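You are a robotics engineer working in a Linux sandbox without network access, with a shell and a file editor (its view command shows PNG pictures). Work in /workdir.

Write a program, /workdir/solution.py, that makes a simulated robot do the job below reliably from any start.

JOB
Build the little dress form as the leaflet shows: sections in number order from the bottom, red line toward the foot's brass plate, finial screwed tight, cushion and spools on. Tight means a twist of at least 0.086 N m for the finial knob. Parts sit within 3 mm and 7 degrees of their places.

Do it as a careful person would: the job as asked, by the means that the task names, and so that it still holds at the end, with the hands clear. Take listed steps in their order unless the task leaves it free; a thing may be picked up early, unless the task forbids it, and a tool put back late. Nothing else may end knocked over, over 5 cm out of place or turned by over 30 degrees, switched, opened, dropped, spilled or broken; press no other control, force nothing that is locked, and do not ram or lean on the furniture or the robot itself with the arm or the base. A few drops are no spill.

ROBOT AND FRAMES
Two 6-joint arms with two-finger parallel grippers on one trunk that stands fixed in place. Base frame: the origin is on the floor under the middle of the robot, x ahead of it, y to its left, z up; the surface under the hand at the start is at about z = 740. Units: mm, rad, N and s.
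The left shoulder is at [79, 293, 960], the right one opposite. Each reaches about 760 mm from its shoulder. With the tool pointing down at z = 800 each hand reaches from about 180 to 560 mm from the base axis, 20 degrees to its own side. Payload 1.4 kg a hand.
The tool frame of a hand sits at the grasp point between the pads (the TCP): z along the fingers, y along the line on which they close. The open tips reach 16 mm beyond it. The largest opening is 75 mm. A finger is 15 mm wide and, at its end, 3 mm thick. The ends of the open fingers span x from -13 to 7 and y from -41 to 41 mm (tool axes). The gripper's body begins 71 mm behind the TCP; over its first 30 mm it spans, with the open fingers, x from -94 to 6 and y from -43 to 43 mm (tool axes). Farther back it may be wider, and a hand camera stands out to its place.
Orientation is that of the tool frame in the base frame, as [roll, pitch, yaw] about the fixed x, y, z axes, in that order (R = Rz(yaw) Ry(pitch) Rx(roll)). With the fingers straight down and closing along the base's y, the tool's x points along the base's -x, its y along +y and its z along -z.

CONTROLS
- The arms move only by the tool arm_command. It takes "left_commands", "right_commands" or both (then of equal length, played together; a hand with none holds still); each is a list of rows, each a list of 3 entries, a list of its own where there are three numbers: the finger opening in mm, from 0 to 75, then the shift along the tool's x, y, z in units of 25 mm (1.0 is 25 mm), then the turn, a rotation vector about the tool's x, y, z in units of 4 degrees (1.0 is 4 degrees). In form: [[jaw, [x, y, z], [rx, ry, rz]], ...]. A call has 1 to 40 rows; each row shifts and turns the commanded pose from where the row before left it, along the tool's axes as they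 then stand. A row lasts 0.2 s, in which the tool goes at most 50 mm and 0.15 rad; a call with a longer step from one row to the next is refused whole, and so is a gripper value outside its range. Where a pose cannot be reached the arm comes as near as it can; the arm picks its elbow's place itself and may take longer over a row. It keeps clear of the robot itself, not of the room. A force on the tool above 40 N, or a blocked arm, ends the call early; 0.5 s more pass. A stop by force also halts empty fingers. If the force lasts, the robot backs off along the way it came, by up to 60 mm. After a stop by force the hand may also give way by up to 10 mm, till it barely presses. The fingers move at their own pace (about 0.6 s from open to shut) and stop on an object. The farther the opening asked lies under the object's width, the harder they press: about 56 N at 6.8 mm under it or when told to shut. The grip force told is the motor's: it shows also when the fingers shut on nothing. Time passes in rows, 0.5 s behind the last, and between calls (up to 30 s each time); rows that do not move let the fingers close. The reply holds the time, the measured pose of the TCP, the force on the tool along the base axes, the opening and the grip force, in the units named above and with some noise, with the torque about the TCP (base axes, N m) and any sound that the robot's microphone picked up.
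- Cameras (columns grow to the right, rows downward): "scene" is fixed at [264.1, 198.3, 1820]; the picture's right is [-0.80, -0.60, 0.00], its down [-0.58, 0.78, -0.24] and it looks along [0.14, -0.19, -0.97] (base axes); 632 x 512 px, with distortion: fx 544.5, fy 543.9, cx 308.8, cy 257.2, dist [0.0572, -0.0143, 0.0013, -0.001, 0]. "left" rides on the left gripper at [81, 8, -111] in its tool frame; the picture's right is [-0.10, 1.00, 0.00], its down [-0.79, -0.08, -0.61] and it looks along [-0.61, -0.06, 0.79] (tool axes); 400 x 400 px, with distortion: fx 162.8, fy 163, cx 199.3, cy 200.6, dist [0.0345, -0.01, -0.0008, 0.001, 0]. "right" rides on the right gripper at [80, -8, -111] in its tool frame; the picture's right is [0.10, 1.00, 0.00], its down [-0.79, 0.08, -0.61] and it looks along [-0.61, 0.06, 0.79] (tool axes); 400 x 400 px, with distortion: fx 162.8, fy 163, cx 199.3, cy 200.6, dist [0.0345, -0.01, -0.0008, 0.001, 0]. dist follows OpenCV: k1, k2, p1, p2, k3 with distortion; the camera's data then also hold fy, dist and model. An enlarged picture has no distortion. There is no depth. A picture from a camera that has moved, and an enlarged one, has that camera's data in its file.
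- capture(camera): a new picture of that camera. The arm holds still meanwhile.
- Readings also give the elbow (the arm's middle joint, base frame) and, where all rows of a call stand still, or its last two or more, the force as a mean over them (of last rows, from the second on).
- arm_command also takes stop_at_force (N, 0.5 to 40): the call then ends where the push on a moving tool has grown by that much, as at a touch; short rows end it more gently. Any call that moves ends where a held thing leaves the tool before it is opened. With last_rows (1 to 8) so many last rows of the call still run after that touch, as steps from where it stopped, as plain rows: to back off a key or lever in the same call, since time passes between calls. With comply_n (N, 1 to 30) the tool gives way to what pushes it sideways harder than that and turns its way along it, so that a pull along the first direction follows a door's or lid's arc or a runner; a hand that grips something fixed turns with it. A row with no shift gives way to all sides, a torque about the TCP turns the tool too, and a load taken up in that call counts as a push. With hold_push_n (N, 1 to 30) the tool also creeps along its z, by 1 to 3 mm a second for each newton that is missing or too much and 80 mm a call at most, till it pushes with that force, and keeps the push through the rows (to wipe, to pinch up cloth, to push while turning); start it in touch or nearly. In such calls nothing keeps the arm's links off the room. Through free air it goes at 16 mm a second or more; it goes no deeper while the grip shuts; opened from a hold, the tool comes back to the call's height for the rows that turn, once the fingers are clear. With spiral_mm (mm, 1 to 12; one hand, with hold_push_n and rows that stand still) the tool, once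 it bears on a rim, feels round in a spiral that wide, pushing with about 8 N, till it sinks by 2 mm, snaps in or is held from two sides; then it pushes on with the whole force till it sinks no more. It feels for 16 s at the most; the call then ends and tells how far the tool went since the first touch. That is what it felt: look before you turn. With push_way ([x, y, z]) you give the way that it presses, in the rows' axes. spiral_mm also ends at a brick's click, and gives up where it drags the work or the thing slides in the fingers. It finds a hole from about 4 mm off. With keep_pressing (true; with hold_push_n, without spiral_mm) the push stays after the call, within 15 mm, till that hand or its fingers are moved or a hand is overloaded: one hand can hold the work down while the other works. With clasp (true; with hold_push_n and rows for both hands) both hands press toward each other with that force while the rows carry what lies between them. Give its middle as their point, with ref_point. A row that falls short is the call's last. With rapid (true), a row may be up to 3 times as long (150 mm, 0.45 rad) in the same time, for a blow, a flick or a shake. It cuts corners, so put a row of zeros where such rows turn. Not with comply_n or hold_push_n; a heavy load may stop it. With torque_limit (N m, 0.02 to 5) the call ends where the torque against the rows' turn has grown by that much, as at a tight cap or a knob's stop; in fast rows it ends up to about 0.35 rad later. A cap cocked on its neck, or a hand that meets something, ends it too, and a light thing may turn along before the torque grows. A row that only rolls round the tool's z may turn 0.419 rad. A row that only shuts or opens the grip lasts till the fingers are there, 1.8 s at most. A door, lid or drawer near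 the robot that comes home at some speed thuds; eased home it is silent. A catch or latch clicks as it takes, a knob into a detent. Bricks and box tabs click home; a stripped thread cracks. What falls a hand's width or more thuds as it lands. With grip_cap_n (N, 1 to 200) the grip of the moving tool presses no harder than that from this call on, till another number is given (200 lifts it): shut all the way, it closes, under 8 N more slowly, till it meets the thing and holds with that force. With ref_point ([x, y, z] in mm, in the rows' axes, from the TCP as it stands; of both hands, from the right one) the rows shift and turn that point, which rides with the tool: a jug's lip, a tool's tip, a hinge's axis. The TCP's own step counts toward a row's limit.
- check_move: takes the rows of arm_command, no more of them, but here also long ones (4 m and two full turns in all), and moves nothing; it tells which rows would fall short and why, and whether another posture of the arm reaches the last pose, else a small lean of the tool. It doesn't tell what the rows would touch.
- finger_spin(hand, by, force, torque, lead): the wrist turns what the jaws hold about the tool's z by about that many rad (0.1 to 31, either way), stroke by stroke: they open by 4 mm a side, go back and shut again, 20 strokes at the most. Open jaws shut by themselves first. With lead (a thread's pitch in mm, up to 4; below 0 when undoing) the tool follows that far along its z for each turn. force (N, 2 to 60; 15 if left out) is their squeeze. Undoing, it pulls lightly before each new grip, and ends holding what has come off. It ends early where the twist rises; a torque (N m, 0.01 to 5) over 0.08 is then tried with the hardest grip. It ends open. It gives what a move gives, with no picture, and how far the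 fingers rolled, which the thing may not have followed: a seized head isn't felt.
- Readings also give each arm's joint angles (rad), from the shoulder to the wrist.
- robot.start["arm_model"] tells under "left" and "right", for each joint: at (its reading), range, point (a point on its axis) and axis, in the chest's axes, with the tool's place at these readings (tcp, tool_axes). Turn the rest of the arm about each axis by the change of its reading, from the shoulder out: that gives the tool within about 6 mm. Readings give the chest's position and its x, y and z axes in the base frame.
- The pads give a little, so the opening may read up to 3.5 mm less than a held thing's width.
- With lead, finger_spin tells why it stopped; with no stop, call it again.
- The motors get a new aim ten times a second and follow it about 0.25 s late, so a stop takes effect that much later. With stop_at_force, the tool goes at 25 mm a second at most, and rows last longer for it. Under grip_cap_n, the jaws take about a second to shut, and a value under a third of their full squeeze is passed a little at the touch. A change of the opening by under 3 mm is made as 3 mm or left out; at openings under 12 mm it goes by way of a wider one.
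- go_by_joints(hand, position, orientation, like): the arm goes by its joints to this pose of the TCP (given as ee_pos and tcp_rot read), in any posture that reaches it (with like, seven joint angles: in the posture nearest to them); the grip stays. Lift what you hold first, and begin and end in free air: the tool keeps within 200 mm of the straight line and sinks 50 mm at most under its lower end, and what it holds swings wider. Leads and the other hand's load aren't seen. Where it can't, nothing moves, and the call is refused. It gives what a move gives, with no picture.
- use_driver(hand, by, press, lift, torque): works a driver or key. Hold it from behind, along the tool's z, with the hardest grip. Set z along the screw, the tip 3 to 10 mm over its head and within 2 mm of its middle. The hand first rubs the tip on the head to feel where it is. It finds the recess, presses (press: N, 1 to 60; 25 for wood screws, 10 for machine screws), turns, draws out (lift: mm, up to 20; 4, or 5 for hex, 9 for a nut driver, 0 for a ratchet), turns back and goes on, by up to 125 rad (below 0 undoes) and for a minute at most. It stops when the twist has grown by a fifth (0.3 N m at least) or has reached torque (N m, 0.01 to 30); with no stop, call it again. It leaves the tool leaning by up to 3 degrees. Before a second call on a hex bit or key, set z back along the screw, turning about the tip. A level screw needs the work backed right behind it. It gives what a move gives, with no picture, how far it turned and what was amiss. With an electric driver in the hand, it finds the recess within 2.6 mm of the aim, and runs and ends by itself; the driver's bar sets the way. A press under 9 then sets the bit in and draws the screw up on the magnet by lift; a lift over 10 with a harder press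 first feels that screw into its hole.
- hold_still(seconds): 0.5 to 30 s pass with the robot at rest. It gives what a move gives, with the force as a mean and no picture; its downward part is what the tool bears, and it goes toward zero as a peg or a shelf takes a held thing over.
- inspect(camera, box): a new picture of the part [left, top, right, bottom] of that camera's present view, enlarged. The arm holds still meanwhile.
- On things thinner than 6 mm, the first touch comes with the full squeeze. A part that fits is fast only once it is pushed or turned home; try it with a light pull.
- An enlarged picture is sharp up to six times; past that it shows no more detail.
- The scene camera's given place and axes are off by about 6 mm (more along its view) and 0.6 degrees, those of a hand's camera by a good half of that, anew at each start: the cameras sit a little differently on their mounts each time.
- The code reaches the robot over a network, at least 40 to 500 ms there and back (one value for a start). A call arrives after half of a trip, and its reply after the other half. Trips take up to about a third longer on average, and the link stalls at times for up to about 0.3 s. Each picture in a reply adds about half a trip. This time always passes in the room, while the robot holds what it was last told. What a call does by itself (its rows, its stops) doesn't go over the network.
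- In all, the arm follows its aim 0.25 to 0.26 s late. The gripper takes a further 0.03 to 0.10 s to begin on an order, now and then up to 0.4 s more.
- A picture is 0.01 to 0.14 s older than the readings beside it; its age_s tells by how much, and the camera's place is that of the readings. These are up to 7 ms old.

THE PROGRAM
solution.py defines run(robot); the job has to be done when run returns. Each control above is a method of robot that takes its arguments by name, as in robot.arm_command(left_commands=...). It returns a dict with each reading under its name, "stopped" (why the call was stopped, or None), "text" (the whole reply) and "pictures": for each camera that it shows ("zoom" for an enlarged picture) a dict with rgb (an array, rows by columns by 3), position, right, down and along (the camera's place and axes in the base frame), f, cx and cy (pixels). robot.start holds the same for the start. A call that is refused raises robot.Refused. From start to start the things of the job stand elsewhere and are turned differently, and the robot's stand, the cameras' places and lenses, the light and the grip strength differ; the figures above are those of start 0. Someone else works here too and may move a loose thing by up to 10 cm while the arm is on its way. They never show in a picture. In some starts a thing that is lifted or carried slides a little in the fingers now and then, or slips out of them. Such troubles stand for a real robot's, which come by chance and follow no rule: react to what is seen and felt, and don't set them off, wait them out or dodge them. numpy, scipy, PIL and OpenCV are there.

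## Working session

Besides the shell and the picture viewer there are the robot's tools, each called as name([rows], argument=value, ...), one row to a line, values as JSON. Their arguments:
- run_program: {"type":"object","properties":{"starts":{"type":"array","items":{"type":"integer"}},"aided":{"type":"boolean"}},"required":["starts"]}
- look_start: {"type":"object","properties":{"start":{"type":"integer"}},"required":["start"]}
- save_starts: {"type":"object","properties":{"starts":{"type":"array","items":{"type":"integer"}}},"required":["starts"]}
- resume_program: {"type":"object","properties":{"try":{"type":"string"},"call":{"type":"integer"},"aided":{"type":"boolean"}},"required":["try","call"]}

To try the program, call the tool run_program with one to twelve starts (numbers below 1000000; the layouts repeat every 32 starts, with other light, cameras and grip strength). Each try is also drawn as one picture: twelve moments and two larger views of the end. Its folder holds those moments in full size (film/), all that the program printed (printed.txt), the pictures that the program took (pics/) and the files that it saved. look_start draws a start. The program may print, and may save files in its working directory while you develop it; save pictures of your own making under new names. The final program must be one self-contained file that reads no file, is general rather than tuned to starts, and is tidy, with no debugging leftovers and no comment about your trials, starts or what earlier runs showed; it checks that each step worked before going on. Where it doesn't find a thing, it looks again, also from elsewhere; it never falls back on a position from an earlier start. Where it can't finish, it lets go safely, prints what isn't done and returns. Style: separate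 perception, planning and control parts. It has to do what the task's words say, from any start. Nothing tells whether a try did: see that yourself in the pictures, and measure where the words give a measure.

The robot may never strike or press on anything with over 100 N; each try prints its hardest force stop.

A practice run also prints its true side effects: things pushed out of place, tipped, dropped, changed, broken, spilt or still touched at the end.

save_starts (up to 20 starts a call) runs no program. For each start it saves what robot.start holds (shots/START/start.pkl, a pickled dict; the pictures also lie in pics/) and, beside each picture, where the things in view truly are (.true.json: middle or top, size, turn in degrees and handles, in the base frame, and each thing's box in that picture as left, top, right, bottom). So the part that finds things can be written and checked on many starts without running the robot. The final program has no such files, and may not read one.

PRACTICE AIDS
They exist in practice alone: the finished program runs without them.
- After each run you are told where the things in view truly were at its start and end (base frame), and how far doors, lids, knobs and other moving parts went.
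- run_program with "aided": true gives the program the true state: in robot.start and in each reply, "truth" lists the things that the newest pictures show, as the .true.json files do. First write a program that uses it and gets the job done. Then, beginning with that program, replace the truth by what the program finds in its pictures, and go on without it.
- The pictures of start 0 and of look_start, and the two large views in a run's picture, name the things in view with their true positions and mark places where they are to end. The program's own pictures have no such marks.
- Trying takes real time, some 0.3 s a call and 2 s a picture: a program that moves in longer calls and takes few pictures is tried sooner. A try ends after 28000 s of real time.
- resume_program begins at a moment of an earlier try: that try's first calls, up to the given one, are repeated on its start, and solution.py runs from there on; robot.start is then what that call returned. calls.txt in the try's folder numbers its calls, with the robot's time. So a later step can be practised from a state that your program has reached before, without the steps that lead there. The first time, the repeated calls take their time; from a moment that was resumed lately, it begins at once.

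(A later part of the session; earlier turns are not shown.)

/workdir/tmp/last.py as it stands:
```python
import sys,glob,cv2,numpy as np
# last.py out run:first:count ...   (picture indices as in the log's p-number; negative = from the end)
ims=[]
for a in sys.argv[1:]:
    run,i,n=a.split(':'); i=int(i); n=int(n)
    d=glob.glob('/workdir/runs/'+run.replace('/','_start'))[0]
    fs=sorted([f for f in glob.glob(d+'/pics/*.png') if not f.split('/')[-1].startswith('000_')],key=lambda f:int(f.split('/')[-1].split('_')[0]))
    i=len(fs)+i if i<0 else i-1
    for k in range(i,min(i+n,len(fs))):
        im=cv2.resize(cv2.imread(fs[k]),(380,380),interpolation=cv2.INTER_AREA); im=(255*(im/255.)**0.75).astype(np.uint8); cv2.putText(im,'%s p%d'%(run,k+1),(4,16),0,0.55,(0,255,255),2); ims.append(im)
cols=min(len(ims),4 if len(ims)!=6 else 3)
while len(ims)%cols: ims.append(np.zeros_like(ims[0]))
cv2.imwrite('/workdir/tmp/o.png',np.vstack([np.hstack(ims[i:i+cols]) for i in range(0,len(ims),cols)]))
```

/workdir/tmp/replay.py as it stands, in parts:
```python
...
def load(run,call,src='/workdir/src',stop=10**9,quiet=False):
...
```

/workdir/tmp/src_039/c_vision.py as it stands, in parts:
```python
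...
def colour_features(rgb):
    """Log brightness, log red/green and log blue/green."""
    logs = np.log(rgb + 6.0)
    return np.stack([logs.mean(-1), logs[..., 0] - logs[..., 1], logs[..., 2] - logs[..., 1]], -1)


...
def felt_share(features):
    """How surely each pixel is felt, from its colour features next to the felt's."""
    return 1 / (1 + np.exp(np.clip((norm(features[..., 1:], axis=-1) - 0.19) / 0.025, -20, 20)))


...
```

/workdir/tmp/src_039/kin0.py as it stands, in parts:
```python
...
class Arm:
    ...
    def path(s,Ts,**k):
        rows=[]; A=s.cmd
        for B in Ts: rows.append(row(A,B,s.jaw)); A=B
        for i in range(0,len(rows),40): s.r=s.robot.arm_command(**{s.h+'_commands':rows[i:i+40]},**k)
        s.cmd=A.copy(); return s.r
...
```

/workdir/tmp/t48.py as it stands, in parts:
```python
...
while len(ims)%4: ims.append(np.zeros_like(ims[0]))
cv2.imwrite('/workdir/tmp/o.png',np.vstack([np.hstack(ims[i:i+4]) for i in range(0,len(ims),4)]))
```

run_program(starts=[128,129,131,132,134,135,136,137,138,139,141,143], aided=true)

```text
start 128: the program ran to its end; ended at 1659 s after 948 calls; force stops 0; side effects: none; picture: runs/039_start128/film.png
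truly, at the start (base frame, mm): iron foot middle [544.0, 72.0, 763.0], turned -90.0 degrees; pin cushion ring middle [523.0, 288.0, 750.0], turned -89.0 degrees; turned pole middle [451.0, 446.0, 786.0], turned 109.0 degrees; hem board middle [398.0, 20.0, 753.0], turned -178.0 degrees; hem section middle [514.0, -302.0, 754.0], turned -16.0 degrees; hip section middle [393.0, 153.0, 754.0], turned -154.0 degrees; seat section middle [400.0, -126.0, 755.0], turned -91.0 degrees; belly section middle [528.0, 429.0, 754.0], turned 45.0 degrees; waist section middle [370.0, -339.0, 754.0], turned 126.0 degrees; rib section middle [411.0, 285.0, 754.0], turned -62.0 degrees; bust section middle [666.0, -321.0, 754.0], turned 105.0 degrees; shoulder section middle [494.0, -173.0, 763.0], turned 70.0 degrees; neck piece middle [331.0, -183.0, 749.0], turned -70.0 degrees; short thread spool middle [404.0, -207.0, 756.0], turned -54.0 degrees; short thread spool middle [632.0, -236.0, 756.0], turned -86.0 degrees; finial knob middle [635.0, -25.0, 754.0], turned -107.0 degrees
truly, at the end (base frame, mm): iron foot middle [340.0, -5.0, 763.0], turned -91.0 degrees; pin cushion ring middle [339.0, -4.0, 762.0], turned -170.0 degrees; turned pole middle [340.0, -5.0, 800.0], turned -1.0 degrees; hem board middle [341.0, -5.0, 847.0], turned -91.0 degrees; hem section middle [342.0, -5.0, 866.0], turned -91.0 degrees; hip section middle [343.0, -5.0, 887.0], turned -91.0 degrees; seat section middle [343.0, -5.0, 908.0], turned -91.0 degrees; belly section middle [341.0, -4.0, 929.0], turned -91.0 degrees; waist section middle [340.0, -4.0, 950.0], turned -91.0 degrees; rib section middle [336.0, -4.0, 971.0], turned -91.0 degrees; bust section middle [337.0, -5.0, 992.0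], turned -91.0 degrees; shoulder section middle [341.0, -5.0, 1022.0], turned -91.0 degrees; neck piece middle [341.0, -6.0, 1028.0], turned -69.0 degrees; short thread spool middle [340.0, 57.0, 768.0], turned -3.0 degrees; finial knob middle [342.0, -5.0, 1051.0], turned -67.0 degrees; pearl middle [438.0, 547.0, 750.0], turned -90.0 degrees
Setback: stopped in row 4 (right hand): the held thing left the tool; the commanded pose is now the measured one
Setback: the section 7 isn't in the hand as it should be
The dress form is built and its finial is tight.

start 129: the program ran to its end; ended at 1758 s after 993 calls; force stops 0; side effects: none; picture: runs/039_start129/film.png
truly, at the start (base frame, mm): iron foot middle [609.0, -149.0, 763.0], turned -173.0 degrees; pin cushion ring middle [666.0, 395.0, 750.0], turned -152.0 degrees; turned pole middle [309.0, 117.0, 786.0], turned 61.0 degrees; hem board middle [391.0, 45.0, 753.0], turned 49.0 degrees; hem section middle [485.0, -311.0, 754.0], turned -156.0 degrees; hip section middle [384.0, 262.0, 754.0], turned 8.0 degrees; seat section middle [308.0, -133.0, 754.0], turned 125.0 degrees; belly section middle [589.0, 114.0, 754.0], turned -83.0 degrees; waist section middle [305.0, -264.0, 754.0], turned 180.0 degrees; rib section middle [365.0, 391.0, 754.0], turned 29.0 degrees; bust section middle [427.0, -146.0, 754.0], turned -118.0 degrees; shoulder section middle [551.0, 8.0, 763.0], turned -107.0 degrees; neck piece middle [580.0, 242.0, 749.0], turned 171.0 degrees; short thread spool middle [718.0, -345.0, 756.0], turned -53.0 degrees; short thread spool middle [351.0, -348.0, 756.0], turned -46.0 degrees; finial knob middle [397.0, -51.0, 754.0], turned 73.0 degrees
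truly, at the end (base frame, mm): iron foot middle [346.0, -3.0, 763.0], turned -90.0 degrees; pin cushion ring middle [346.0, -2.0, 762.0], turned 134.0 degrees; turned pole middle [346.0, -3.0, 800.0], turned 0.0 degrees; hem board middle [347.0, -3.0, 847.0], turned -89.0 degrees; hem section middle [348.0, -3.0, 866.0], turned -89.0 degrees; hip section middle [348.0, -3.0, 887.0], turned -90.0 degrees; seat section middle [348.0, -3.0, 908.0], turned -90.0 degrees; belly section middle [346.0, -3.0, 929.0], turned -90.0 degrees; waist section middle [345.0, -2.0, 950.0], turned -89.0 degrees; rib section middle [341.0, -3.0, 971.0], turned -90.0 degrees; bust section middle [342.0, -3.0, 992.0], turned -90.0 degrees; shoulder section middle [345.0, -3.0, 1022.0], turned -91.0 degrees; neck piece middle [346.0, -3.0, 1028.0], turned 7.0 degrees; short thread spool middle [346.0, 58.0, 768.0], turned 9.0 degrees; short thread spool middle [346.0, -66.0, 768.0], turned 30.0 degrees; finial knob middle [346.0, -3.0, 1051.0], turned 93.0 degrees
Setback: the cushion won't go on
Setback: the neck isn't in the hand as it should be
The dress form is built and its finial is tight.

start 131: the program ran to its end; ended at 1998 s after 988 calls; force stops 0; side effects: none; picture: runs/039_start131/film.png
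truly, at the start (base frame, mm): iron foot middle [473.0, -121.0, 763.0], turned -87.0 degrees; pin cushion ring middle [590.0, -11.0, 750.0], turned -105.0 degrees; turned pole middle [739.0, 58.0, 786.0], turned -126.0 degrees; hem board middle [403.0, -332.0, 753.0], turned 91.0 degrees; hem section middle [366.0, -479.0, 754.0], turned -23.0 degrees; hip section middle [311.0, 114.0, 754.0], turned -38.0 degrees; seat section middle [334.0, -80.0, 755.0], turned 131.0 degrees; belly section middle [710.0, 131.0, 754.0], turned -136.0 degrees; waist section middle [750.0, -506.0, 754.0], turned 40.0 degrees; rib section middle [477.0, 243.0, 754.0], turned -160.0 degrees; bust section middle [321.0, -269.0, 754.0], turned 82.0 degrees; shoulder section middle [473.0, 70.0, 763.0], turned -38.0 degrees; neck piece middle [591.0, -153.0, 749.0], turned -49.0 degrees; short thread spool middle [475.0, -415.0, 756.0], turned -46.0 degrees; short thread spool middle [524.0, -502.0, 756.0], turned -40.0 degrees; finial knob middle [603.0, -307.0, 754.0], turned -12.0 degrees
truly, at the end (base frame, mm): iron foot middle [348.0, -6.0, 763.0], turned -91.0 degrees; pin cushion ring middle [347.0, -6.0, 762.0], turned -136.0 degrees; turned pole middle [348.0, -6.0, 800.0], turned 179.0 degrees; hem board middle [349.0, -6.0, 847.0], turned -90.0 degrees; hem section middle [350.0, -5.0, 866.0], turned -90.0 degrees; hip section middle [350.0, -6.0, 887.0], turned -90.0 degrees; seat section middle [349.0, -6.0, 908.0], turned -90.0 degrees; belly section middle [348.0, -6.0, 929.0], turned -90.0 degrees; waist section middle [346.0, -6.0, 950.0], turned -91.0 degrees; rib section middle [343.0, -6.0, 971.0], turned -91.0 degrees; bust section middle [343.0, -7.0,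 992.0], turned -92.0 degrees; shoulder section middle [347.0, -7.0, 1022.0], turned -91.0 degrees; neck piece middle [348.0, -7.0, 1028.0], turned 12.0 degrees; short thread spool middle [349.0, 56.0, 768.0], turned 14.0 degrees; short thread spool middle [346.0, -68.0, 768.0], turned 30.0 degrees; finial knob middle [348.0, -7.0, 1051.0], turned 55.0 degrees
The dress form is built and its finial is tight.

start 132: the program ran to its end; ended at 1902 s after 951 calls; force stops 0; side effects: none; picture: runs/039_start132/film.png
truly, at the start (base frame, mm): iron foot middle [496.0, -53.0, 763.0], turned -90.0 degrees; pin cushion ring middle [607.0, 116.0, 750.0], turned 28.0 degrees; turned pole middle [281.0, 185.0, 786.0], turned 132.0 degrees; hem board middle [360.0, -90.0, 753.0], turned 150.0 degrees; hem section middle [318.0, -449.0, 754.0], turned -45.0 degrees; hip section middle [272.0, 112.0, 754.0], turned -10.0 degrees; seat section middle [341.0, -322.0, 755.0], turned 10.0 degrees; belly section middle [426.0, 251.0, 754.0], turned -43.0 degrees; waist section middle [263.0, -53.0, 754.0], turned -100.0 degrees; rib section middle [311.0, 263.0, 754.0], turned -80.0 degrees; bust section middle [451.0, -262.0, 754.0], turned -125.0 degrees; shoulder section middle [497.0, 105.0, 763.0], turned -40.0 degrees; neck piece middle [631.0, -250.0, 749.0], turned 51.0 degrees; short thread spool middle [438.0, -373.0, 756.0], turned -44.0 degrees; short thread spool middle [569.0, -437.0, 756.0], turned 176.0 degrees; finial knob middle [330.0, -237.0, 754.0], turned -110.0 degrees
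truly, at the end (base frame, mm): iron foot middle [344.0, -3.0, 763.0], turned -90.0 degrees; pin cushion ring middle [344.0, -2.0, 762.0], turned -41.0 degrees; turned pole middle [344.0, -3.0, 800.0], turned 90.0 degrees; hem board middle [345.0, -3.0, 847.0], turned -90.0 degrees; hem section middle [346.0, -2.0, 866.0], turned -90.0 degrees; hip section middle [346.0, -2.0, 887.0], turned -90.0 degrees; seat section middle [346.0, -2.0, 908.0], turned -90.0 degrees; belly section middle [345.0, -2.0, 929.0], turned -90.0 degrees; waist section middle [343.0, -2.0, 950.0], turned -90.0 degrees; rib section middle [340.0, -2.0, 971.0], turned -90.0 degrees; bust section middle [339.0, -2.0, 992.0], turned -90.0 degrees; shoulder section middle [343.0, -2.0, 1022.0], turned -90.0 degrees; neck piece middle [344.0, -2.0, 1028.0], turned 122.0 degrees; short thread spool middle [344.0, 58.0, 768.0], turned 17.0 degrees; short thread spool middle [344.0, -66.0, 768.0], turned -130.0 degrees; finial knob middle [344.0, -2.0, 1051.0], turned -109.0 degrees
Setback: stopped in row 4 (right hand): the held thing left the tool; the commanded pose is now the measured one
Setback: the section 3 isn't in the hand as it should be
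Setback: stopped in row 8 (left hand): the held thing left the tool; the commanded pose is now the measured one
Setback: the section 5 isn't in the hand as it should be
The dress form is built and its finial is tight.

start 134: the program ran to its end; ended at 1569 s after 926 calls; force stops 0; side effects: none; picture: runs/039_start134/film.png
truly, at the start (base frame, mm): iron foot middle [484.0, 47.0, 763.0], turned -82.0 degrees; pin cushion ring middle [456.0, 192.0, 750.0], turned -105.0 degrees; turned pole middle [487.0, 324.0, 786.0], turned -176.0 degrees; hem board middle [357.0, -8.0, 753.0], turned -111.0 degrees; hem section middle [560.0, -379.0, 754.0], turned -111.0 degrees; hip section middle [321.0, 162.0, 754.0], turned -115.0 degrees; seat section middle [369.0, -105.0, 754.0], turned 174.0 degrees; belly section middle [393.0, 452.0, 754.0], turned -155.0 degrees; waist section middle [407.0, -291.0, 755.0], turned -44.0 degrees; rib section middle [325.0, 305.0, 754.0], turned -131.0 degrees; bust section middle [497.0, -110.0, 754.0], turned -75.0 degrees; shoulder section middle [622.0, 129.0, 763.0], turned -110.0 degrees; neck piece middle [463.0, -195.0, 749.0], turned -109.0 degrees; short thread spool middle [609.0, 34.0, 756.0], turned -61.0 degrees; short thread spool middle [677.0, -73.0, 756.0], turned 60.0 degrees; finial knob middle [647.0, -196.0, 754.0], turned -114.0 degrees
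truly, at the end (base frame, mm): iron foot middle [342.0, -7.0, 763.0], turned -91.0 degrees; pin cushion ring middle [343.0, -6.0, 762.0], turned -167.0 degrees; turned pole middle [342.0, -7.0, 800.0], turned 90.0 degrees; hem board middle [343.0, -6.0, 847.0], turned -90.0 degrees; hem section middle [344.0, -6.0, 866.0], turned -91.0 degrees; hip section middle [345.0, -6.0, 887.0], turned -91.0 degrees; seat section middle [344.0, -6.0, 908.0], turned -91.0 degrees; belly section middle [343.0, -6.0, 929.0], turned -91.0 degrees; waist section middle [342.0, -6.0, 950.0], turned -90.0 degrees; rib section middle [338.0, -6.0, 971.0], turned -91.0 degrees; bust section middle [338.0, -6.0, 992.0], turned -91.0 degrees; shoulder section middle [342.0, -7.0, 1022.0], turned -91.0 degrees; neck piece middle [343.0, -7.0, 1028.0], turned -88.0 degrees; short thread spool middle [343.0, 56.0, 768.0], turned -76.0 degrees; finial knob middle [343.0, -7.0, 1051.0], turned -55.0 degrees; pearl middle [388.0, 547.0, 750.0], turned -90.0 degrees
Setback: the section 1 isn't between the fingers
The dress form is built and its finial is tight.

start 135: the program ran to its end; ended at 1112 s after 535 calls; force stops 0; side effects: none; picture: runs/039_start135/film.png
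truly, at the start (base frame, mm): iron foot middle [658.0, -201.0, 763.0], turned -6.0 degrees; pin cushion ring middle [381.0, 43.0, 750.0], turned -92.0 degrees; turned pole middle [472.0, 154.0, 786.0], turned 101.0 degrees; hem board middle [400.0, -234.0, 753.0], turned 89.0 degrees; hem section middle [505.0, -400.0, 755.0], turned 1.0 degrees; hip section middle [407.0, 301.0, 754.0], turned -43.0 degrees; seat section middle [515.0, -68.0, 754.0], turned 84.0 degrees; belly section middle [641.0, 49.0, 754.0], turned 175.0 degrees; waist section middle [386.0, -355.0, 754.0], turned 120.0 degrees; rib section middle [375.0, 169.0, 754.0], turned -66.0 degrees; bust section middle [494.0, -237.0, 754.0], turned -176.0 degrees; shoulder section middle [696.0, -51.0, 763.0], turned -168.0 degrees; neck piece middle [668.0, -304.0, 749.0], turned 85.0 degrees; short thread spool middle [760.0, -429.0, 756.0], turned 45.0 degrees; short thread spool middle [347.0, -459.0, 756.0], turned -121.0 degrees; finial knob middle [371.0, -32.0, 754.0], turned 7.0 degrees
truly, at the end (base frame, mm): iron foot middle [352.0, 4.0, 763.0], turned 91.0 degrees; pin cushion ring middle [354.0, 4.0, 762.0], turned -104.0 degrees; turned pole middle [352.0, 4.0, 800.0], turned 1.0 degrees; hem board middle [400.0, -234.0, 753.0], turned 89.0 degrees; hem section middle [505.0, -400.0, 755.0], turned 1.0 degrees; hip section middle [401.0, 283.0, 754.0], turned 97.0 degrees; seat section middle [515.0, -68.0, 754.0], turned 84.0 degrees; belly section middle [641.0, 49.0, 754.0], turned 175.0 degrees; waist section middle [390.0, -359.0, 755.0], turned 70.0 degrees; rib section middle [367.0, 426.0, 754.0], turned 122.0 degrees; bust section middle [522.0, -216.0, 754.0], turned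 -90.0 degrees; shoulder section middle [567.0, -497.0, 763.0], turned 58.0 degrees; neck piece middle [668.0, -304.0, 749.0], turned 85.0 degrees; short thread spool middle [353.0, -58.0, 768.0], turned 120.0 degrees; short thread spool middle [352.0, 65.0, 768.0], turned -31.0 degrees; finial knob middle [467.0, -316.0, 754.0], turned -41.0 degrees
Setback: a pose is out of reach
Setback: the pole isn't in the hand as it should be
Setback: the pole isn't in the hand as it should be
Setback: the pole isn't in the hand as it should be
Setback: the pole isn't in the hand as it should be
Not finished: not on the form: pole, hem board, section 1, section 2, section 3, section 4, section 5, section 6, section 7, shoulder, neck, finial.

start 136: the program ran to its end; ended at 262 s after 177 calls; force stops 0; side effects: none; picture: runs/039_start136/film.png
truly, at the start (base frame, mm): iron foot middle [517.0, -151.0, 763.0], turned 156.0 degrees; pin cushion ring middle [320.0, 30.0, 750.0], turned 74.0 degrees; turned pole middle [443.0, 152.0, 786.0], turned -176.0 degrees; hem board middle [328.0, -79.0, 753.0], turned 42.0 degrees; hem section middle [574.0, -488.0, 754.0], turned 82.0 degrees; hip section middle [276.0, 153.0, 754.0], turned -143.0 degrees; seat section middle [300.0, -200.0, 754.0], turned -60.0 degrees; belly section middle [455.0, 276.0, 754.0], turned 37.0 degrees; waist section middle [346.0, -363.0, 755.0], turned -103.0 degrees; rib section middle [648.0, 193.0, 754.0], turned 157.0 degrees; bust section middle [515.0, -354.0, 754.0], turned 149.0 degrees; shoulder section middle [449.0, 31.0, 763.0], turned -135.0 degrees; neck piece middle [545.0, -16.0, 749.0], turned -146.0 degrees; short thread spool middle [249.0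, -452.0, 756.0], turned -173.0 degrees; short thread spool middle [489.0, -457.0, 756.0], turned 76.0 degrees; finial knob middle [645.0, -382.0, 754.0], turned -177.0 degrees
truly, at the end (base frame, mm): iron foot middle [517.0, -151.0, 763.0], turned 156.0 degrees; pin cushion ring middle [320.0, 30.0, 750.0], turned 74.0 degrees; turned pole middle [443.0, 152.0, 786.0], turned -176.0 degrees; hem board middle [328.0, -79.0, 753.0], turned 42.0 degrees; hem section middle [574.0, -488.0, 754.0], turned 82.0 degrees; hip section middle [275.0, 152.0, 754.0], turned -143.0 degrees; seat section middle [300.0, -200.0, 754.0], turned -60.0 degrees; belly section middle [455.0, 276.0, 754.0], turned 37.0 degrees; waist section middle [346.0, -363.0, 755.0], turned -103.0 degrees; rib section middle [648.0, 193.0, 754.0], turned 157.0 degrees; bust section middle [515.0, -354.0, 754.0], turned 149.0 degrees; shoulder section middle [449.0, 31.0, 763.0], turned -135.0 degrees; neck piece middle [545.0, -16.0, 749.0], turned -146.0 degrees; short thread spool middle [249.0, -452.0, 756.0], turned -173.0 degrees; short thread spool middle [489.0, -457.0, 756.0], turned 76.0 degrees; finial knob middle [645.0, -382.0, 754.0], turned -177.0 degrees
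Setback: there is no free way
Setback: there is no free way
Setback: there is no free way
Setback: there is no free way
Setback: there is no free way
Not finished: not on the form: foot, blue spool, cushion, yellow spool, pole, hem board, section 1, section 2, section 3, section 4, section 5, section 6, section 7, shoulder, neck, finial.

start 137: the program ran to its end; ended at 1966 s after 969 calls; force stops 0; side effects: none; picture: runs/039_start137/film.png
truly, at the start (base frame, mm): iron foot middle [527.0, 38.0, 763.0], turned -175.0 degrees; pin cushion ring middle [625.0, 310.0, 750.0], turned 11.0 degrees; turned pole middle [265.0, 274.0, 786.0], turned 161.0 degrees; hem board middle [335.0, 34.0, 753.0], turned -77.0 degrees; hem section middle [462.0, -272.0, 755.0], turned -91.0 degrees; hip section middle [276.0, 183.0, 754.0], turned 131.0 degrees; seat section middle [291.0, -62.0, 754.0], turned -175.0 degrees; belly section middle [364.0, 420.0, 754.0], turned 68.0 degrees; waist section middle [516.0, -76.0, 755.0], turned -164.0 degrees; rib section middle [446.0, 336.0, 754.0], turned -89.0 degrees; bust section middle [392.0, -144.0, 754.0], turned -91.0 degrees; shoulder section middle [477.0, 187.0, 763.0], turned 120.0 degrees; neck piece middle [270.0, -178.0, 749.0], turned 109.0 degrees; short thread spool middle [311.0, -271.0, 756.0], turned -25.0 degrees; short thread spool middle [592.0, -114.0, 756.0], turned 116.0 degrees; finial knob middle [405.0, -6.0, 754.0], turned -3.0 degrees
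truly, at the end (base frame, mm): iron foot middle [348.0, 2.0, 763.0], turned -91.0 degrees; pin cushion ring middle [347.0, 3.0, 762.0], turned -46.0 degrees; turned pole middle [348.0, 2.0, 800.0], turned 180.0 degrees; hem board middle [349.0, 2.0, 847.0], turned -90.0 degrees; hem section middle [350.0, 2.0, 866.0], turned -90.0 degrees; hip section middle [350.0, 2.0, 887.0], turned -91.0 degrees; seat section middle [350.0, 3.0, 908.0], turned -91.0 degrees; belly section middle [348.0, 2.0, 929.0], turned -91.0 degrees; waist section middle [346.0, 2.0, 950.0], turned -91.0 degrees; rib section middle [343.0, 2.0, 971.0], turned -91.0 degrees; bust section middle [343.0, 2.0, 992.0], turned -91.0 degrees; shoulder section middle [347.0, 1.0, 1022.0], turned -91.0 degrees; neck piece middle [348.0, 1.0, 1028.0], turned 174.0 degrees; short thread spool middle [349.0, 63.0, 768.0], turned -17.0 degrees; short thread spool middle [347.0, -61.0, 768.0], turned -180.0 degrees; finial knob middle [348.0, 1.0, 1051.0], turned 41.0 degrees
Setback: there is no free way
The dress form is built and its finial is tight.

start 138: the program ran to its end; ended at 1765 s after 1037 calls; force stops 0; side effects: none; picture: runs/039_start138/film.png
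truly, at the start (base frame, mm): iron foot middle [472.0, -129.0, 763.0], turned -100.0 degrees; pin cushion ring middle [567.0, 41.0, 750.0], turned -9.0 degrees; turned pole middle [598.0, -167.0, 786.0], turned -102.0 degrees; hem board middle [266.0, -25.0, 753.0], turned -144.0 degrees; hem section middle [604.0, -296.0, 755.0], turned -93.0 degrees; hip section middle [388.0, 111.0, 754.0], turned -109.0 degrees; seat section middle [309.0, -375.0, 754.0], turned 150.0 degrees; belly section middle [594.0, 282.0, 754.0], turned -41.0 degrees; waist section middle [304.0, -270.0, 754.0], turned -11.0 degrees; rib section middle [401.0, 251.0, 754.0], turned -54.0 degrees; bust section middle [581.0, -505.0, 754.0], turned 85.0 degrees; shoulder section middle [676.0, 163.0, 763.0], turned 19.0 degrees; neck piece middle [468.0, 15.0, 749.0], turned 58.0 degrees; short thread spool middle [421.0, -312.0, 756.0], turned -156.0 degrees; short thread spool middle [417.0, -389.0, 756.0], turned 12.0 degrees; finial knob middle [365.0, -157.0, 754.0], turned -79.0 degrees
truly, at the end (base frame, mm): iron foot middle [351.0, -2.0, 763.0], turned -91.0 degrees; pin cushion ring middle [351.0, -1.0, 762.0], turned -61.0 degrees; turned pole middle [351.0, -2.0, 800.0], turned -2.0 degrees; hem board middle [353.0, -2.0, 847.0], turned -92.0 degrees; hem section middle [353.0, -2.0, 866.0], turned -93.0 degrees; hip section middle [354.0, -2.0, 887.0], turned -94.0 degrees; seat section middle [353.0, -2.0, 908.0], turned -93.0 degrees; belly section middle [352.0, -2.0, 929.0], turned -92.0 degrees; waist section middle [350.0, -2.0, 950.0], turned -92.0 degrees; rib section middle [346.0, -2.0, 971.0], turned -92.0 degrees; bust section middle [347.0, -3.0, 992.0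], turned -91.0 degrees; shoulder section middle [351.0, -3.0, 1022.0], turned -91.0 degrees; neck piece middle [351.0, -3.0, 1028.0], turned 67.0 degrees; short thread spool middle [352.0, 60.0, 768.0], turned -98.0 degrees; short thread spool middle [351.0, -65.0, 768.0], turned 67.0 degrees; finial knob middle [352.0, -3.0, 1051.0], turned -46.0 degrees
Setback: stopped in row 5 (right hand): the held thing left the tool; the commanded pose is now the measured one
Setback: the hem board isn't between the fingers
Setback: stopped in row 9 (right hand): the held thing left the tool; the commanded pose is now the measured one
Setback: the hem board isn't in the hand as it should be
Setback: the pole doesn't show where it should
Setback: stopped in row 31 (right hand): the held thing left the tool; the commanded pose is now the measured one
The dress form is built and its finial is tight.

start 139: the program ran to its end; ended at 1801 s after 959 calls; force stops 0; side effects: none; picture: runs/039_start139/film.png
truly, at the start (base frame, mm): iron foot middle [556.0, -71.0, 763.0], turned -179.0 degrees; pin cushion ring middle [595.0, 123.0, 750.0], turned 93.0 degrees; turned pole middle [681.0, 29.0, 786.0], turned 15.0 degrees; hem board middle [498.0, -233.0, 753.0], turned -3.0 degrees; hem section middle [668.0, -385.0, 755.0], turned 175.0 degrees; hip section middle [320.0, 108.0, 754.0], turned -168.0 degrees; seat section middle [383.0, -252.0, 755.0], turned -162.0 degrees; belly section middle [420.0, 206.0, 754.0], turned -1.0 degrees; waist section middle [395.0, -435.0, 754.0], turned -116.0 degrees; rib section middle [306.0, 233.0, 754.0], turned 79.0 degrees; bust section middle [556.0, -333.0, 754.0], turned -3.0 degrees; shoulder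 section middle [460.0, 105.0, 763.0], turned -103.0 degrees; neck piece middle [396.0, -35.0, 749.0], turned -152.0 degrees; short thread spool middle [393.0, -101.0, 756.0], turned 65.0 degrees; short thread spool middle [665.0, -202.0, 756.0], turned 91.0 degrees; finial knob middle [585.0, 31.0, 754.0], turned 19.0 degrees
truly, at the end (base frame, mm): iron foot middle [341.0, 6.0, 763.0], turned -89.0 degrees; pin cushion ring middle [341.0, 7.0, 762.0], turned 70.0 degrees; turned pole middle [341.0, 5.0, 800.0], turned 90.0 degrees; hem board middle [342.0, 5.0, 847.0], turned -89.0 degrees; hem section middle [343.0, 5.0, 866.0], turned -89.0 degrees; hip section middle [343.0, 5.0, 887.0], turned -89.0 degrees; seat section middle [343.0, 4.0, 908.0], turned -89.0 degrees; belly section middle [342.0, 4.0, 929.0], turned -89.0 degrees; waist section middle [340.0, 4.0, 950.0], turned -89.0 degrees; rib section middle [337.0, 4.0, 971.0], turned -89.0 degrees; bust section middle [337.0, 4.0, 992.0], turned -89.0 degrees; shoulder section middle [340.0, 4.0, 1022.0], turned -89.0 degrees; neck piece middle [341.0, 4.0, 1028.0], turned -161.0 degrees; short thread spool middle [340.0, 68.0, 768.0], turned 47.0 degrees; short thread spool middle [341.0, -57.0, 768.0], turned 103.0 degrees; finial knob middle [341.0, 4.0, 1051.0], turned 26.0 degrees
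The dress form is built and its finial is tight.

start 141: the program ran to its end; ended at 2006 s after 1063 calls; force stops 0; side effects: none; picture: runs/039_start141/film.png
truly, at the start (base frame, mm): iron foot middle [524.0, 93.0, 763.0], turned -80.0 degrees; pin cushion ring middle [654.0, 275.0, 750.0], turned -40.0 degrees; turned pole middle [554.0, 300.0, 786.0], turned 107.0 degrees; hem board middle [365.0, 89.0, 753.0], turned -114.0 degrees; hem section middle [647.0, -125.0, 755.0], turned 150.0 degrees; hip section middle [351.0, 229.0, 754.0], turned 42.0 degrees; seat section middle [448.0, -153.0, 754.0], turned 96.0 degrees; belly section middle [612.0, 504.0, 754.0], turned 174.0 degrees; waist section middle [438.0, -275.0, 754.0], turned -107.0 degrees; rib section middle [464.0, 255.0, 754.0], turned 158.0 degrees; bust section middle [710.0, 30.0, 754.0], turned 66.0 degrees; shoulder section middle [667.0, 135.0, 763.0], turned -168.0 degrees; neck piece middle [418.0, -39.0, 749.0], turned 97.0 degrees; short thread spool middle [354.0, -167.0, 756.0], turned 132.0 degrees; short thread spool middle [635.0, 20.0, 756.0], turned 80.0 degrees; finial knob middle [613.0, -228.0, 754.0], turned 167.0 degrees
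truly, at the end (base frame, mm): iron foot middle [343.0, 7.0, 763.0], turned -90.0 degrees; pin cushion ring middle [342.0, 7.0, 762.0], turned -85.0 degrees; turned pole middle [343.0, 7.0, 800.0], turned 0.0 degrees; hem board middle [344.0, 7.0, 847.0], turned -89.0 degrees; hem section middle [345.0, 8.0, 866.0], turned -90.0 degrees; hip section middle [345.0, 8.0, 887.0], turned -91.0 degrees; seat section middle [345.0, 8.0, 908.0], turned -90.0 degrees; belly section middle [344.0, 8.0, 929.0], turned -91.0 degrees; waist section middle [342.0, 8.0, 950.0], turned -90.0 degrees; rib section middle [339.0, 7.0, 971.0], turned -91.0 degrees; bust section middle [339.0, 7.0, 992.0], turned -90.0 degrees; shoulder section middle [343.0, 7.0, 1022.0], turned -90.0 degrees; neck piece middle [344.0, 7.0, 1028.0], turned 100.0 degrees; short thread spool middle [343.0, 69.0, 768.0], turned 164.0 degrees; finial knob middle [344.0, 7.0, 1051.0], turned -128.0 degrees; pearl middle [438.0, 597.0, 750.0], turned -90.0 degrees
Setback: stopped in row 5 (left hand): the held thing left the tool; the commanded pose is now the measured one
Setback: the hem board isn't in the hand as it should be
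Setback: stopped in row 7 (left hand): the held thing left the tool; the commanded pose is now the measured one
Setback: the section 4 isn't in the hand as it should be
Setback: stopped in row 24 (left hand): the held thing left the tool; the commanded pose is now the measured one
The dress form is built and its finial is tight.

start 143: the program ran to its end; ended at 1842 s after 1047 calls; force stops 0; side effects: none; picture: runs/039_start143/film.png
truly, at the start (base frame, mm): iron foot middle [531.0, -8.0, 763.0], turned 169.0 degrees; pin cushion ring middle [519.0, 282.0, 750.0], turned -47.0 degrees; turned pole middle [496.0, -118.0, 786.0], turned -129.0 degrees; hem board middle [352.0, -89.0, 753.0], turned -67.0 degrees; hem section middle [407.0, -309.0, 754.0], turned -142.0 degrees; hip section middle [279.0, 38.0, 754.0], turned 41.0 degrees; seat section middle [413.0, -501.0, 755.0], turned -33.0 degrees; belly section middle [462.0, 170.0, 754.0], turned 28.0 degrees; waist section middle [302.0, -313.0, 754.0], turned -175.0 degrees; rib section middle [381.0, 294.0, 754.0], turned 124.0 degrees; bust section middle [487.0, -199.0, 754.0], turned -161.0 degrees; shoulder section middle [613.0, -147.0, 763.0], turned 4.0 degrees; neck piece middle [662.0, -234.0, 749.0], turned -97.0 degrees; short thread spool middle [352.0, -210.0, 756.0], turned 73.0 degrees; short thread spool middle [611.0, -376.0, 756.0], turned 33.0 degrees; finial knob middle [601.0, -580.0, 754.0], turned 39.0 degrees
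truly, at the end (base frame, mm): iron foot middle [349.0, 7.0, 763.0], turned -89.0 degrees; pin cushion ring middle [350.0, 7.0, 762.0], turned -120.0 degrees; turned pole middle [349.0, 7.0, 800.0], turned -89.0 degrees; hem board middle [351.0, 7.0, 847.0], turned -89.0 degrees; hem section middle [352.0, 7.0, 866.0], turned -89.0 degrees; hip section middle [352.0, 7.0, 887.0], turned -90.0 degrees; seat section middle [352.0, 7.0, 908.0], turned -90.0 degrees; belly section middle [350.0, 7.0, 929.0], turned -89.0 degrees; waist section middle [349.0, 8.0, 950.0], turned -90.0 degrees; rib section middle [345.0, 7.0, 971.0], turned -90.0 degrees; bust section middle [346.0, 7.0, 992.0], turned -90.0 degrees; shoulder section middle [349.0, 7.0, 1022.0], turned -89.0 degrees; neck piece middle [351.0, 7.0, 1028.0], turned -48.0 degrees; short thread spool middle [348.0, 69.0, 768.0], turned 105.0 degrees; short thread spool middle [349.0, -55.0, 768.0], turned 95.0 degrees; finial knob middle [350.0, 7.0, 1051.0], turned 139.0 degrees
Setback: stopped in row 7 (right hand): the arm was blocked; the commanded pose is now the measured one
Setback: stopped in row 7 (right hand): the arm was blocked; the commanded pose is now the measured one
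Setback: stopped in row 10 (right hand): the held thing left the tool; the commanded pose is now the measured one
The dress form is built and its finial is tight.
```

```bash
cd /workdir; grep -n "=====\|SETBACK\|plan \|CRASH" runs/039_start136/log.txt | cut -c1-200 | head -20; echo; grep -n "=====\|SETBACK\|CRASH" runs/039_start135/log.txt | cut -c1-200 | tail -14; echo; grep -n -B6 -A3 "SETBACK" runs/039_start143/log.txt | cut -c1-200 | head -70; echo; grep -n -B6 -A3 "SETBACK" runs/039_start137/log.txt | cut -c1-200 | head -30
```

```text
223:[c140 p78 t150] ===== stage cushion 
224:[c140 p78 t150] plan cushion lift None inf None None 
225:[c140 p78 t150] plan cushion slide None inf None None 
226:[c140 p78 t150] plan section 2 lift right 11.68 0.76 0.00 
227:[c140 p78 t150] plan section 2 slide None inf None None 
236:[c154 p82 t186] SETBACK there is no free way 
238:[c159 p84 t198] SETBACK there is no free way 
240:[c164 p86 t211] SETBACK there is no free way 
242:[c168 p88 t223] SETBACK there is no free way 
244:[c172 p90 t235] SETBACK there is no free way 

436:[c321 p138 t600] ===== make_handy neck 
438:[c321 p138 t600] ===== make_handy shoulder 
458:[c352 p145 t670] ===== make_handy shoulder 
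460:[c352 p145 t670] ===== make_handy blue spool 
482:[c374 p152 t717] ===== make_handy blue spool 
484:[c374 p152 t717] ===== add blue spool 
515:[c403 p162 t798] ===== add cushion 
550:[c432 p172 t874] ===== add yellow spool 
580:[c459 p182 t942] ===== add pole 
626:[c498 p195 t1057] SETBACK a pose is out of reach 
644:[c506 p199 t1069] SETBACK the pole isn't in the hand as it should be 
656:[c514 p203 t1079] SETBACK the pole isn't in the hand as it should be 
667:[c522 p207 t1089] SETBACK the pole isn't in the hand as it should be 
677:[c530 p211 t1100] SETBACK the pole isn't in the hand as it should be 

295-[c187 p91 t251] measure foot q=0.64 n=219 px=0.46 True 2.04  chi=1
296-[c187 p91 t251] at [ 0.3 -2.6 -2.5] 
297-[c188 p91 t253] again glide [-1.3 -3.4 -2.6] 
298-[c189 p91 t254] again glide [-0.   1.7 -0.4] 
299-[c190 p91 t255] gripped foot gap 20.00 width 20.00 force [0.1 0.4 1.7] moved [-0.9 -0.3 -0.6] 
300-[c193 p91 t261] STOPPED arm_command stopped in row 7 (right hand): the arm was blocked; the commanded pose is now the measured one 
301:[c193 p91 t261] SETBACK stopped in row 7 (right hand): the arm was blocked; the commanded pose is now the measured one 
302-[c196 p92 t265] measure shoulder q=0.83 n=55 px=1.63 True 2.17  chi=8
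303-[c196 p92 t265] measure pole q=0.69 n=86 px=0.91 True 1.00  chi=6
304-[c196 p92 t265] measure neck q=0.86 n=25 px=1.99 True 0.88  chi=2
--
321-[c213 p97 t294] settle [-0.5  0.3  0.9] 
322-[c215 p98 t295] measure foot q=0.60 n=208 px=0.46 True 2.04  chi=5
323-[c215 p98 t295] at [-0.8 -0.9 -4.4] 
324-[c216 p98 t296] again glide [-0.5  0.1  0.1] 
325-[c217 p98 t298] gripped foot gap 20.00 width 20.00 force [-3.4 -2.5 -0.1] moved [ 1.  -1.7  1.1] 
326-[c220 p98 t303] STOPPED arm_command stopped in row 7 (right hand): the arm was blocked; the commanded pose is now the measured one 
327:[c220 p98 t303] SETBACK stopped in row 7 (right hand): the arm was blocked; the commanded pose is now the measured one 
328-[c224 p99 t308] measure shoulder q=0.86 n=56 px=1.62 True 1.56  chi=2
329-[c224 p99 t308] measure pole q=0.76 n=99 px=0.89 True 0.85  chi=4
330-[c224 p99 t308] measure neck q=0.74 n=21 px=1.98 True 0.83  chi=1
--
353-[c244 p105 t339] again glide [0.8 1.  1.4] 
354-[c245 p105 t341] gripped foot gap 20.00 width 20.00 force [-4.2 -2.2  0.1] moved [-0.7  1.3  0.8] 
355-[c248 p105 t346] hoist 11.50 [-1.7 -1.8  4.7] [ -0.5  -0.1 -12.6] 
356-[c249 p106 t346] measure foot q=0.56 n=189 px=0.45 True 7.10  chi=0
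357-[c249 p106 t346] lifted foot gap 20.00 force [ -0.5  -0.1 -12.6] moved [-0.8 -0.1  1.3  0.1 -0.   0.2] 
358-[c250 p106 t349] STOPPED arm_command stopped in row 10 (right hand): the held thing left the tool; the commanded pose is now the measured one 
359:[c250 p106 t349] SETBACK stopped in row 10 (right hand): the held thing left the tool; the commanded pose is now the measured one 
360-[c251 p106 t350] DROPPED foot 
361-[c253 p107 t351] measure shoulder q=0.89 n=92 px=1.21 True 1.56  chi=1
362-[c253 p107 t351] measure section 4 q=0.84 n=108 px=1.24 True 1.06  chi=1

724-[c623 p232 t1291] at [-0.6  2.8 -5.5] 
725-[c624 p232 t1292] again glide [-0.7 -2.3  2. ] 
726-[c625 p232 t1294] again glide [ 0.5 -0.3 -0.5] 
727-[c626 p232 t1297] gripped neck gap 27.60 width 29.65 force [-0.1  1.   1.6] moved [ 0.9  2.4 -4.1] 
728-[c629 p233 t1300] measure neck q=0.79 n=234 px=0.16 True 2.83  chi=4
729-[c629 p233 t1300] lifted neck gap 27.60 force [-0.2 -1.  -0.1] moved [ 0.6  0.9 -3.2  0.8  1.2  0. ] 
730:[c629 p233 t1300] SETBACK there is no free way 
731-[c634 p235 t1308] measure neck q=0.95 n=281 px=0.16 True 4.01  chi=0
732-[c639 p237 t1327] measure neck q=0.72 n=214 px=0.16 True 2.04  chi=0
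733-[c640 p237 t1332] settle [-0.4  1.2 -2.2] 
```

```bash
cd /workdir && cat tmp/map.py tmp/replay.py; ls runs/039_start136 | head -20; grep -c CRASH runs/039_*/log.txt
```

```text
import sys; sys.path.insert(0,'/workdir/tmp')
from replay import *
def draw(job,L=None):
    from z_dev import MAP_X,MAP_Y,CELL,carry,SHAPES,TRUE
    P=job.planner
    im=np.zeros((*P.free.shape,3),np.uint8); im[...,1]=np.clip(P.free*8,0,130)
    for p in P.fixtures:
        i,j=int((p[0]-MAP_X[0])/CELL),int((p[1]-MAP_Y[0])/CELL)
        if 0<=i<im.shape[0] and 0<=j<im.shape[1]: im[i,j,2]=max(im[i,j,2],min(255,130+(p[2]-740)))
    for n,T in job.belief.poses.items():
        if n not in job.belief.holder:
            for p in carry(T,SHAPES[n].skin): im[int((p[0]-MAP_X[0])/CELL),int((p[1]-MAP_Y[0])/CELL)]=255
    im=cv2.resize(im[::-1,::-1],None,fx=2,fy=2,interpolation=cv2.INTER_NEAREST); seen={}
    for n,k,rr in (L or [])[:130]:
        for t in rr.get('truth') or []:
            if t['name'] not in TRUE and 'spool' not in t['name']: seen.setdefault((t['name'],round(t['centre'][0]/20),round(t['centre'][1]/20)),t)
    for t in seen.values():
        c=t['centre']; b=cv2.boxPoints(((c[0],c[1]),tuple(t['size'][:2]),t['yaw'])); b=np.column_stack([(MAP_Y[-1]-b[:,1]),(MAP_X[-1]-b[:,0])])*2/CELL
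        cv2.polylines(im,[b.astype(np.int32)],True,(255,200,0),1); cv2.putText(im,'%s %d'%(t['name'][:12],t['size'][2]),tuple(b.min(0).astype(int)),0,0.4,(0,255,255),1)
    return im
if __name__=='__main__':
    job,r,Z=load(sys.argv[1],int(sys.argv[2]),'/workdir/src',0,True)
    cv2.imwrite('/workdir/tmp/o2.png',draw(job,r.robot.L))
"""offline replay of a recorded try from a checkpoint:  from replay import *; job,r=load('024/10',380,src)"""
import sys,os,glob,pickle,numpy as np,cv2
class Done(BaseException): pass
class Stub:
    class Refused(Exception): pass
    def __init__(s,d,call,stop=10**9):
        s.L=pickle.load(open(d+'/log.pkl','rb')); s.i=call; s.stop=stop
        s.fs=sorted([f for f in glob.glob(d+'/pics/*.png') if not f.split('/')[-1].startswith('000_')],key=lambda f:int(f.split('/')[-1].split('_')[0]))
        s.p=sum(1 for n,k,r in s.L[1:call+1] if r.get('pictures'))
        s.start=pickle.load(open('/workdir/shots/0/start.pkl','rb'))
        for c,p in s.L[0][2]['pictures'].items(): s.start['pictures'][c].update({k:v for k,v in p.items() if k!='rgb'})
        s.start.update({k:v for k,v in s.L[0][2].items() if k!='pictures'})
    def __getattr__(s,name):
        if name.startswith('__'): raise AttributeError(name)
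        def call(**k):
            s.i+=1
            if s.i>=len(s.L) or s.i>s.stop: raise Done('end')
            n,kk,r=s.L[s.i]
            if n!=name: raise Done('diverged at %d: %s vs %s'%(s.i,n,name))
            if r.get('pictures'):
                for c in r['pictures']: r['pictures'][c]['rgb']=cv2.imread(s.fs[s.p])[:,:,::-1].copy()
                s.p+=1
            return r
        return call
def load(run,call,src='/workdir/src',stop=10**9,quiet=False):
    sys.path.insert(0,src)
    import z_dev as Z
    d='/workdir/runs/'+run.replace('/','_start')
    cks=sorted(f for f in glob.glob(d+'/ck_*') if int(f.split('ck_')[1][:4])<=call)
    n=int(cks[-1].split('ck_')[1][:4]) if cks else 0
    stub=Stub(d,n,stop); r=Z.Dev(stub); r.n=n; r.pic=stub.p
    Z.DEV.update(robot=r,out=open('/dev/null','w') if quiet else sys.stdout)
    for m in list(sys.modules.values()):
        if (getattr(m,'__file__','') or '').startswith(src) and hasattr(m,'note'): m.note=Z._note
    job=Z.DEV['job']=Z.Job(r)
    if cks: Z.restore(job,cks[-1])
    return job,r,Z
def go(job,survey=False):
    try:
        if survey: job.survey()
        job.work()
    except Done as e: print('DONE',e)
calls.txt
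ck_0140_stage_cushion.pkl
film
film.png
log.pkl
log.txt
log_marks.pkl
pics
printed.txt
solution.py
runs/039_start128/log.txt:0
runs/039_start129/log.txt:0
runs/039_start131/log.txt:0
runs/039_start132/log.txt:0
runs/039_start134/log.txt:0
runs/039_start135/log.txt:0
runs/039_start136/log.txt:0
runs/039_start137/log.txt:0
runs/039_start138/log.txt:0
runs/039_start139/log.txt:0
runs/039_start141/log.txt:0
runs/039_start143/log.txt:0
```

```bash
cd /workdir && sed -n 226,246p runs/039_start136/log.txt | cut -c1-200; python3 tmp/map.py 039/136 140; python3 tmp/last.py 039/136:79:8
```

```text
[c140 p78 t150] plan section 2 lift right 11.68 0.76 0.00 
[c140 p78 t150] plan section 2 slide None inf None None 
[c144 p79 t172] measure section 2 q=0.86 n=345 px=0.29 True 3.35  chi=3
[c146 p80 t178] settle [0.5 0.7 2.4] 
[c149 p81 t180] measure section 2 q=0.80 n=305 px=0.29 True 1.68  chi=1
[c149 p81 t180] at [-0.4 -2.7 -4.3] 
[c150 p81 t182] again glide [ 1.7 -0.2 -1. ] 
[c151 p81 t183] gripped section 2 gap 6.50 width 7.73 force [-2.1 -1.5  0.6] moved [2.6 1.1 0. ] 
[c154 p82 t186] measure section 2 q=0.63 n=221 px=0.29 True 4.22  chi=1
[c154 p82 t186] lifted section 2 gap 6.50 force [-0.6  0.1 -1.1] moved [-0.4  0.8  0.4  0.  -0.2 -0.8] 
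[c154 p82 t186] SETBACK there is no free way 
[c159 p84 t198] measure section 2 q=0.91 n=320 px=0.29 True 5.98  chi=0
[c159 p84 t198] SETBACK there is no free way 
[c164 p86 t211] measure section 2 q=0.91 n=320 px=0.29 True 5.98  chi=0
[c164 p86 t211] SETBACK there is no free way 
[c168 p88 t223] measure section 2 q=0.91 n=320 px=0.29 True 5.98  chi=0
[c168 p88 t223] SETBACK there is no free way 
[c172 p90 t235] measure section 2 q=0.92 n=324 px=0.29 True 5.98  chi=0
[c172 p90 t235] SETBACK there is no free way 
[c177 p90 t262] END [] False False 
[c177 p90 t262] cpu 74.61 
```

View /workdir/tmp/o2.png

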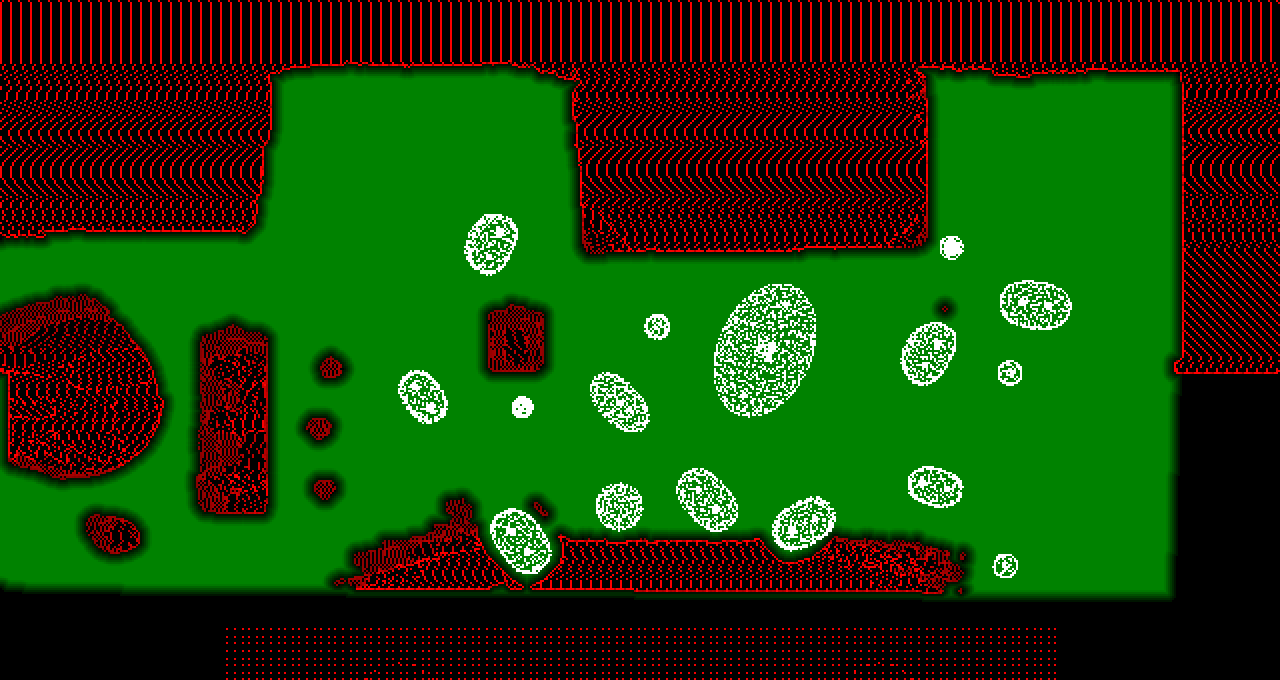

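```bash
cd /workdir && cat > tmp/t49.py <<'E'
import sys; sys.path.insert(0,'/workdir/tmp')
from replay import *
run=sys.argv[1]; ck=sorted(glob.glob('/workdir/runs/'+run.replace('/','_start')+'/ck_*'))[0]
job,r,Z=load(run,int(ck.split('ck_')[1][:4]),'/workdir/src',0,True)
ims=[]
for side,eye in job.eyes.items():
    print(side,eye.felt,len(eye.records))
    for k in [int(v) for v in sys.argv[2:]]:
        view=eye.records[k][0]; im=view.image
        f=Z.colour_features(cv2.GaussianBlur(im,(0,0),0.7))-eye.felt; bare=Z.felt_share(f)
        a=(255*(im[:,:,::-1]/255)**0.6).astype(np.uint8); b=a.copy(); b[bare>0.5]=(b[bare>0.5]*0.5+[0,127,0]).astype(np.uint8)
        ims.append(np.vstack([a,b]))
cv2.imwrite('/workdir/tmp/o.png',np.hstack(ims))
E
python3 tmp/t49.py 039/136 2 3
```

```text
left [ 4.2 -0.2 -0.3] 0Traceback (most recent call last):
  File "/workdir/tmp/t49.py", line 9, in <module>
    view=eye.records[k][0]; im=view.image
         ~~~~~~~~~~~^^^
IndexError: list index out of range
```

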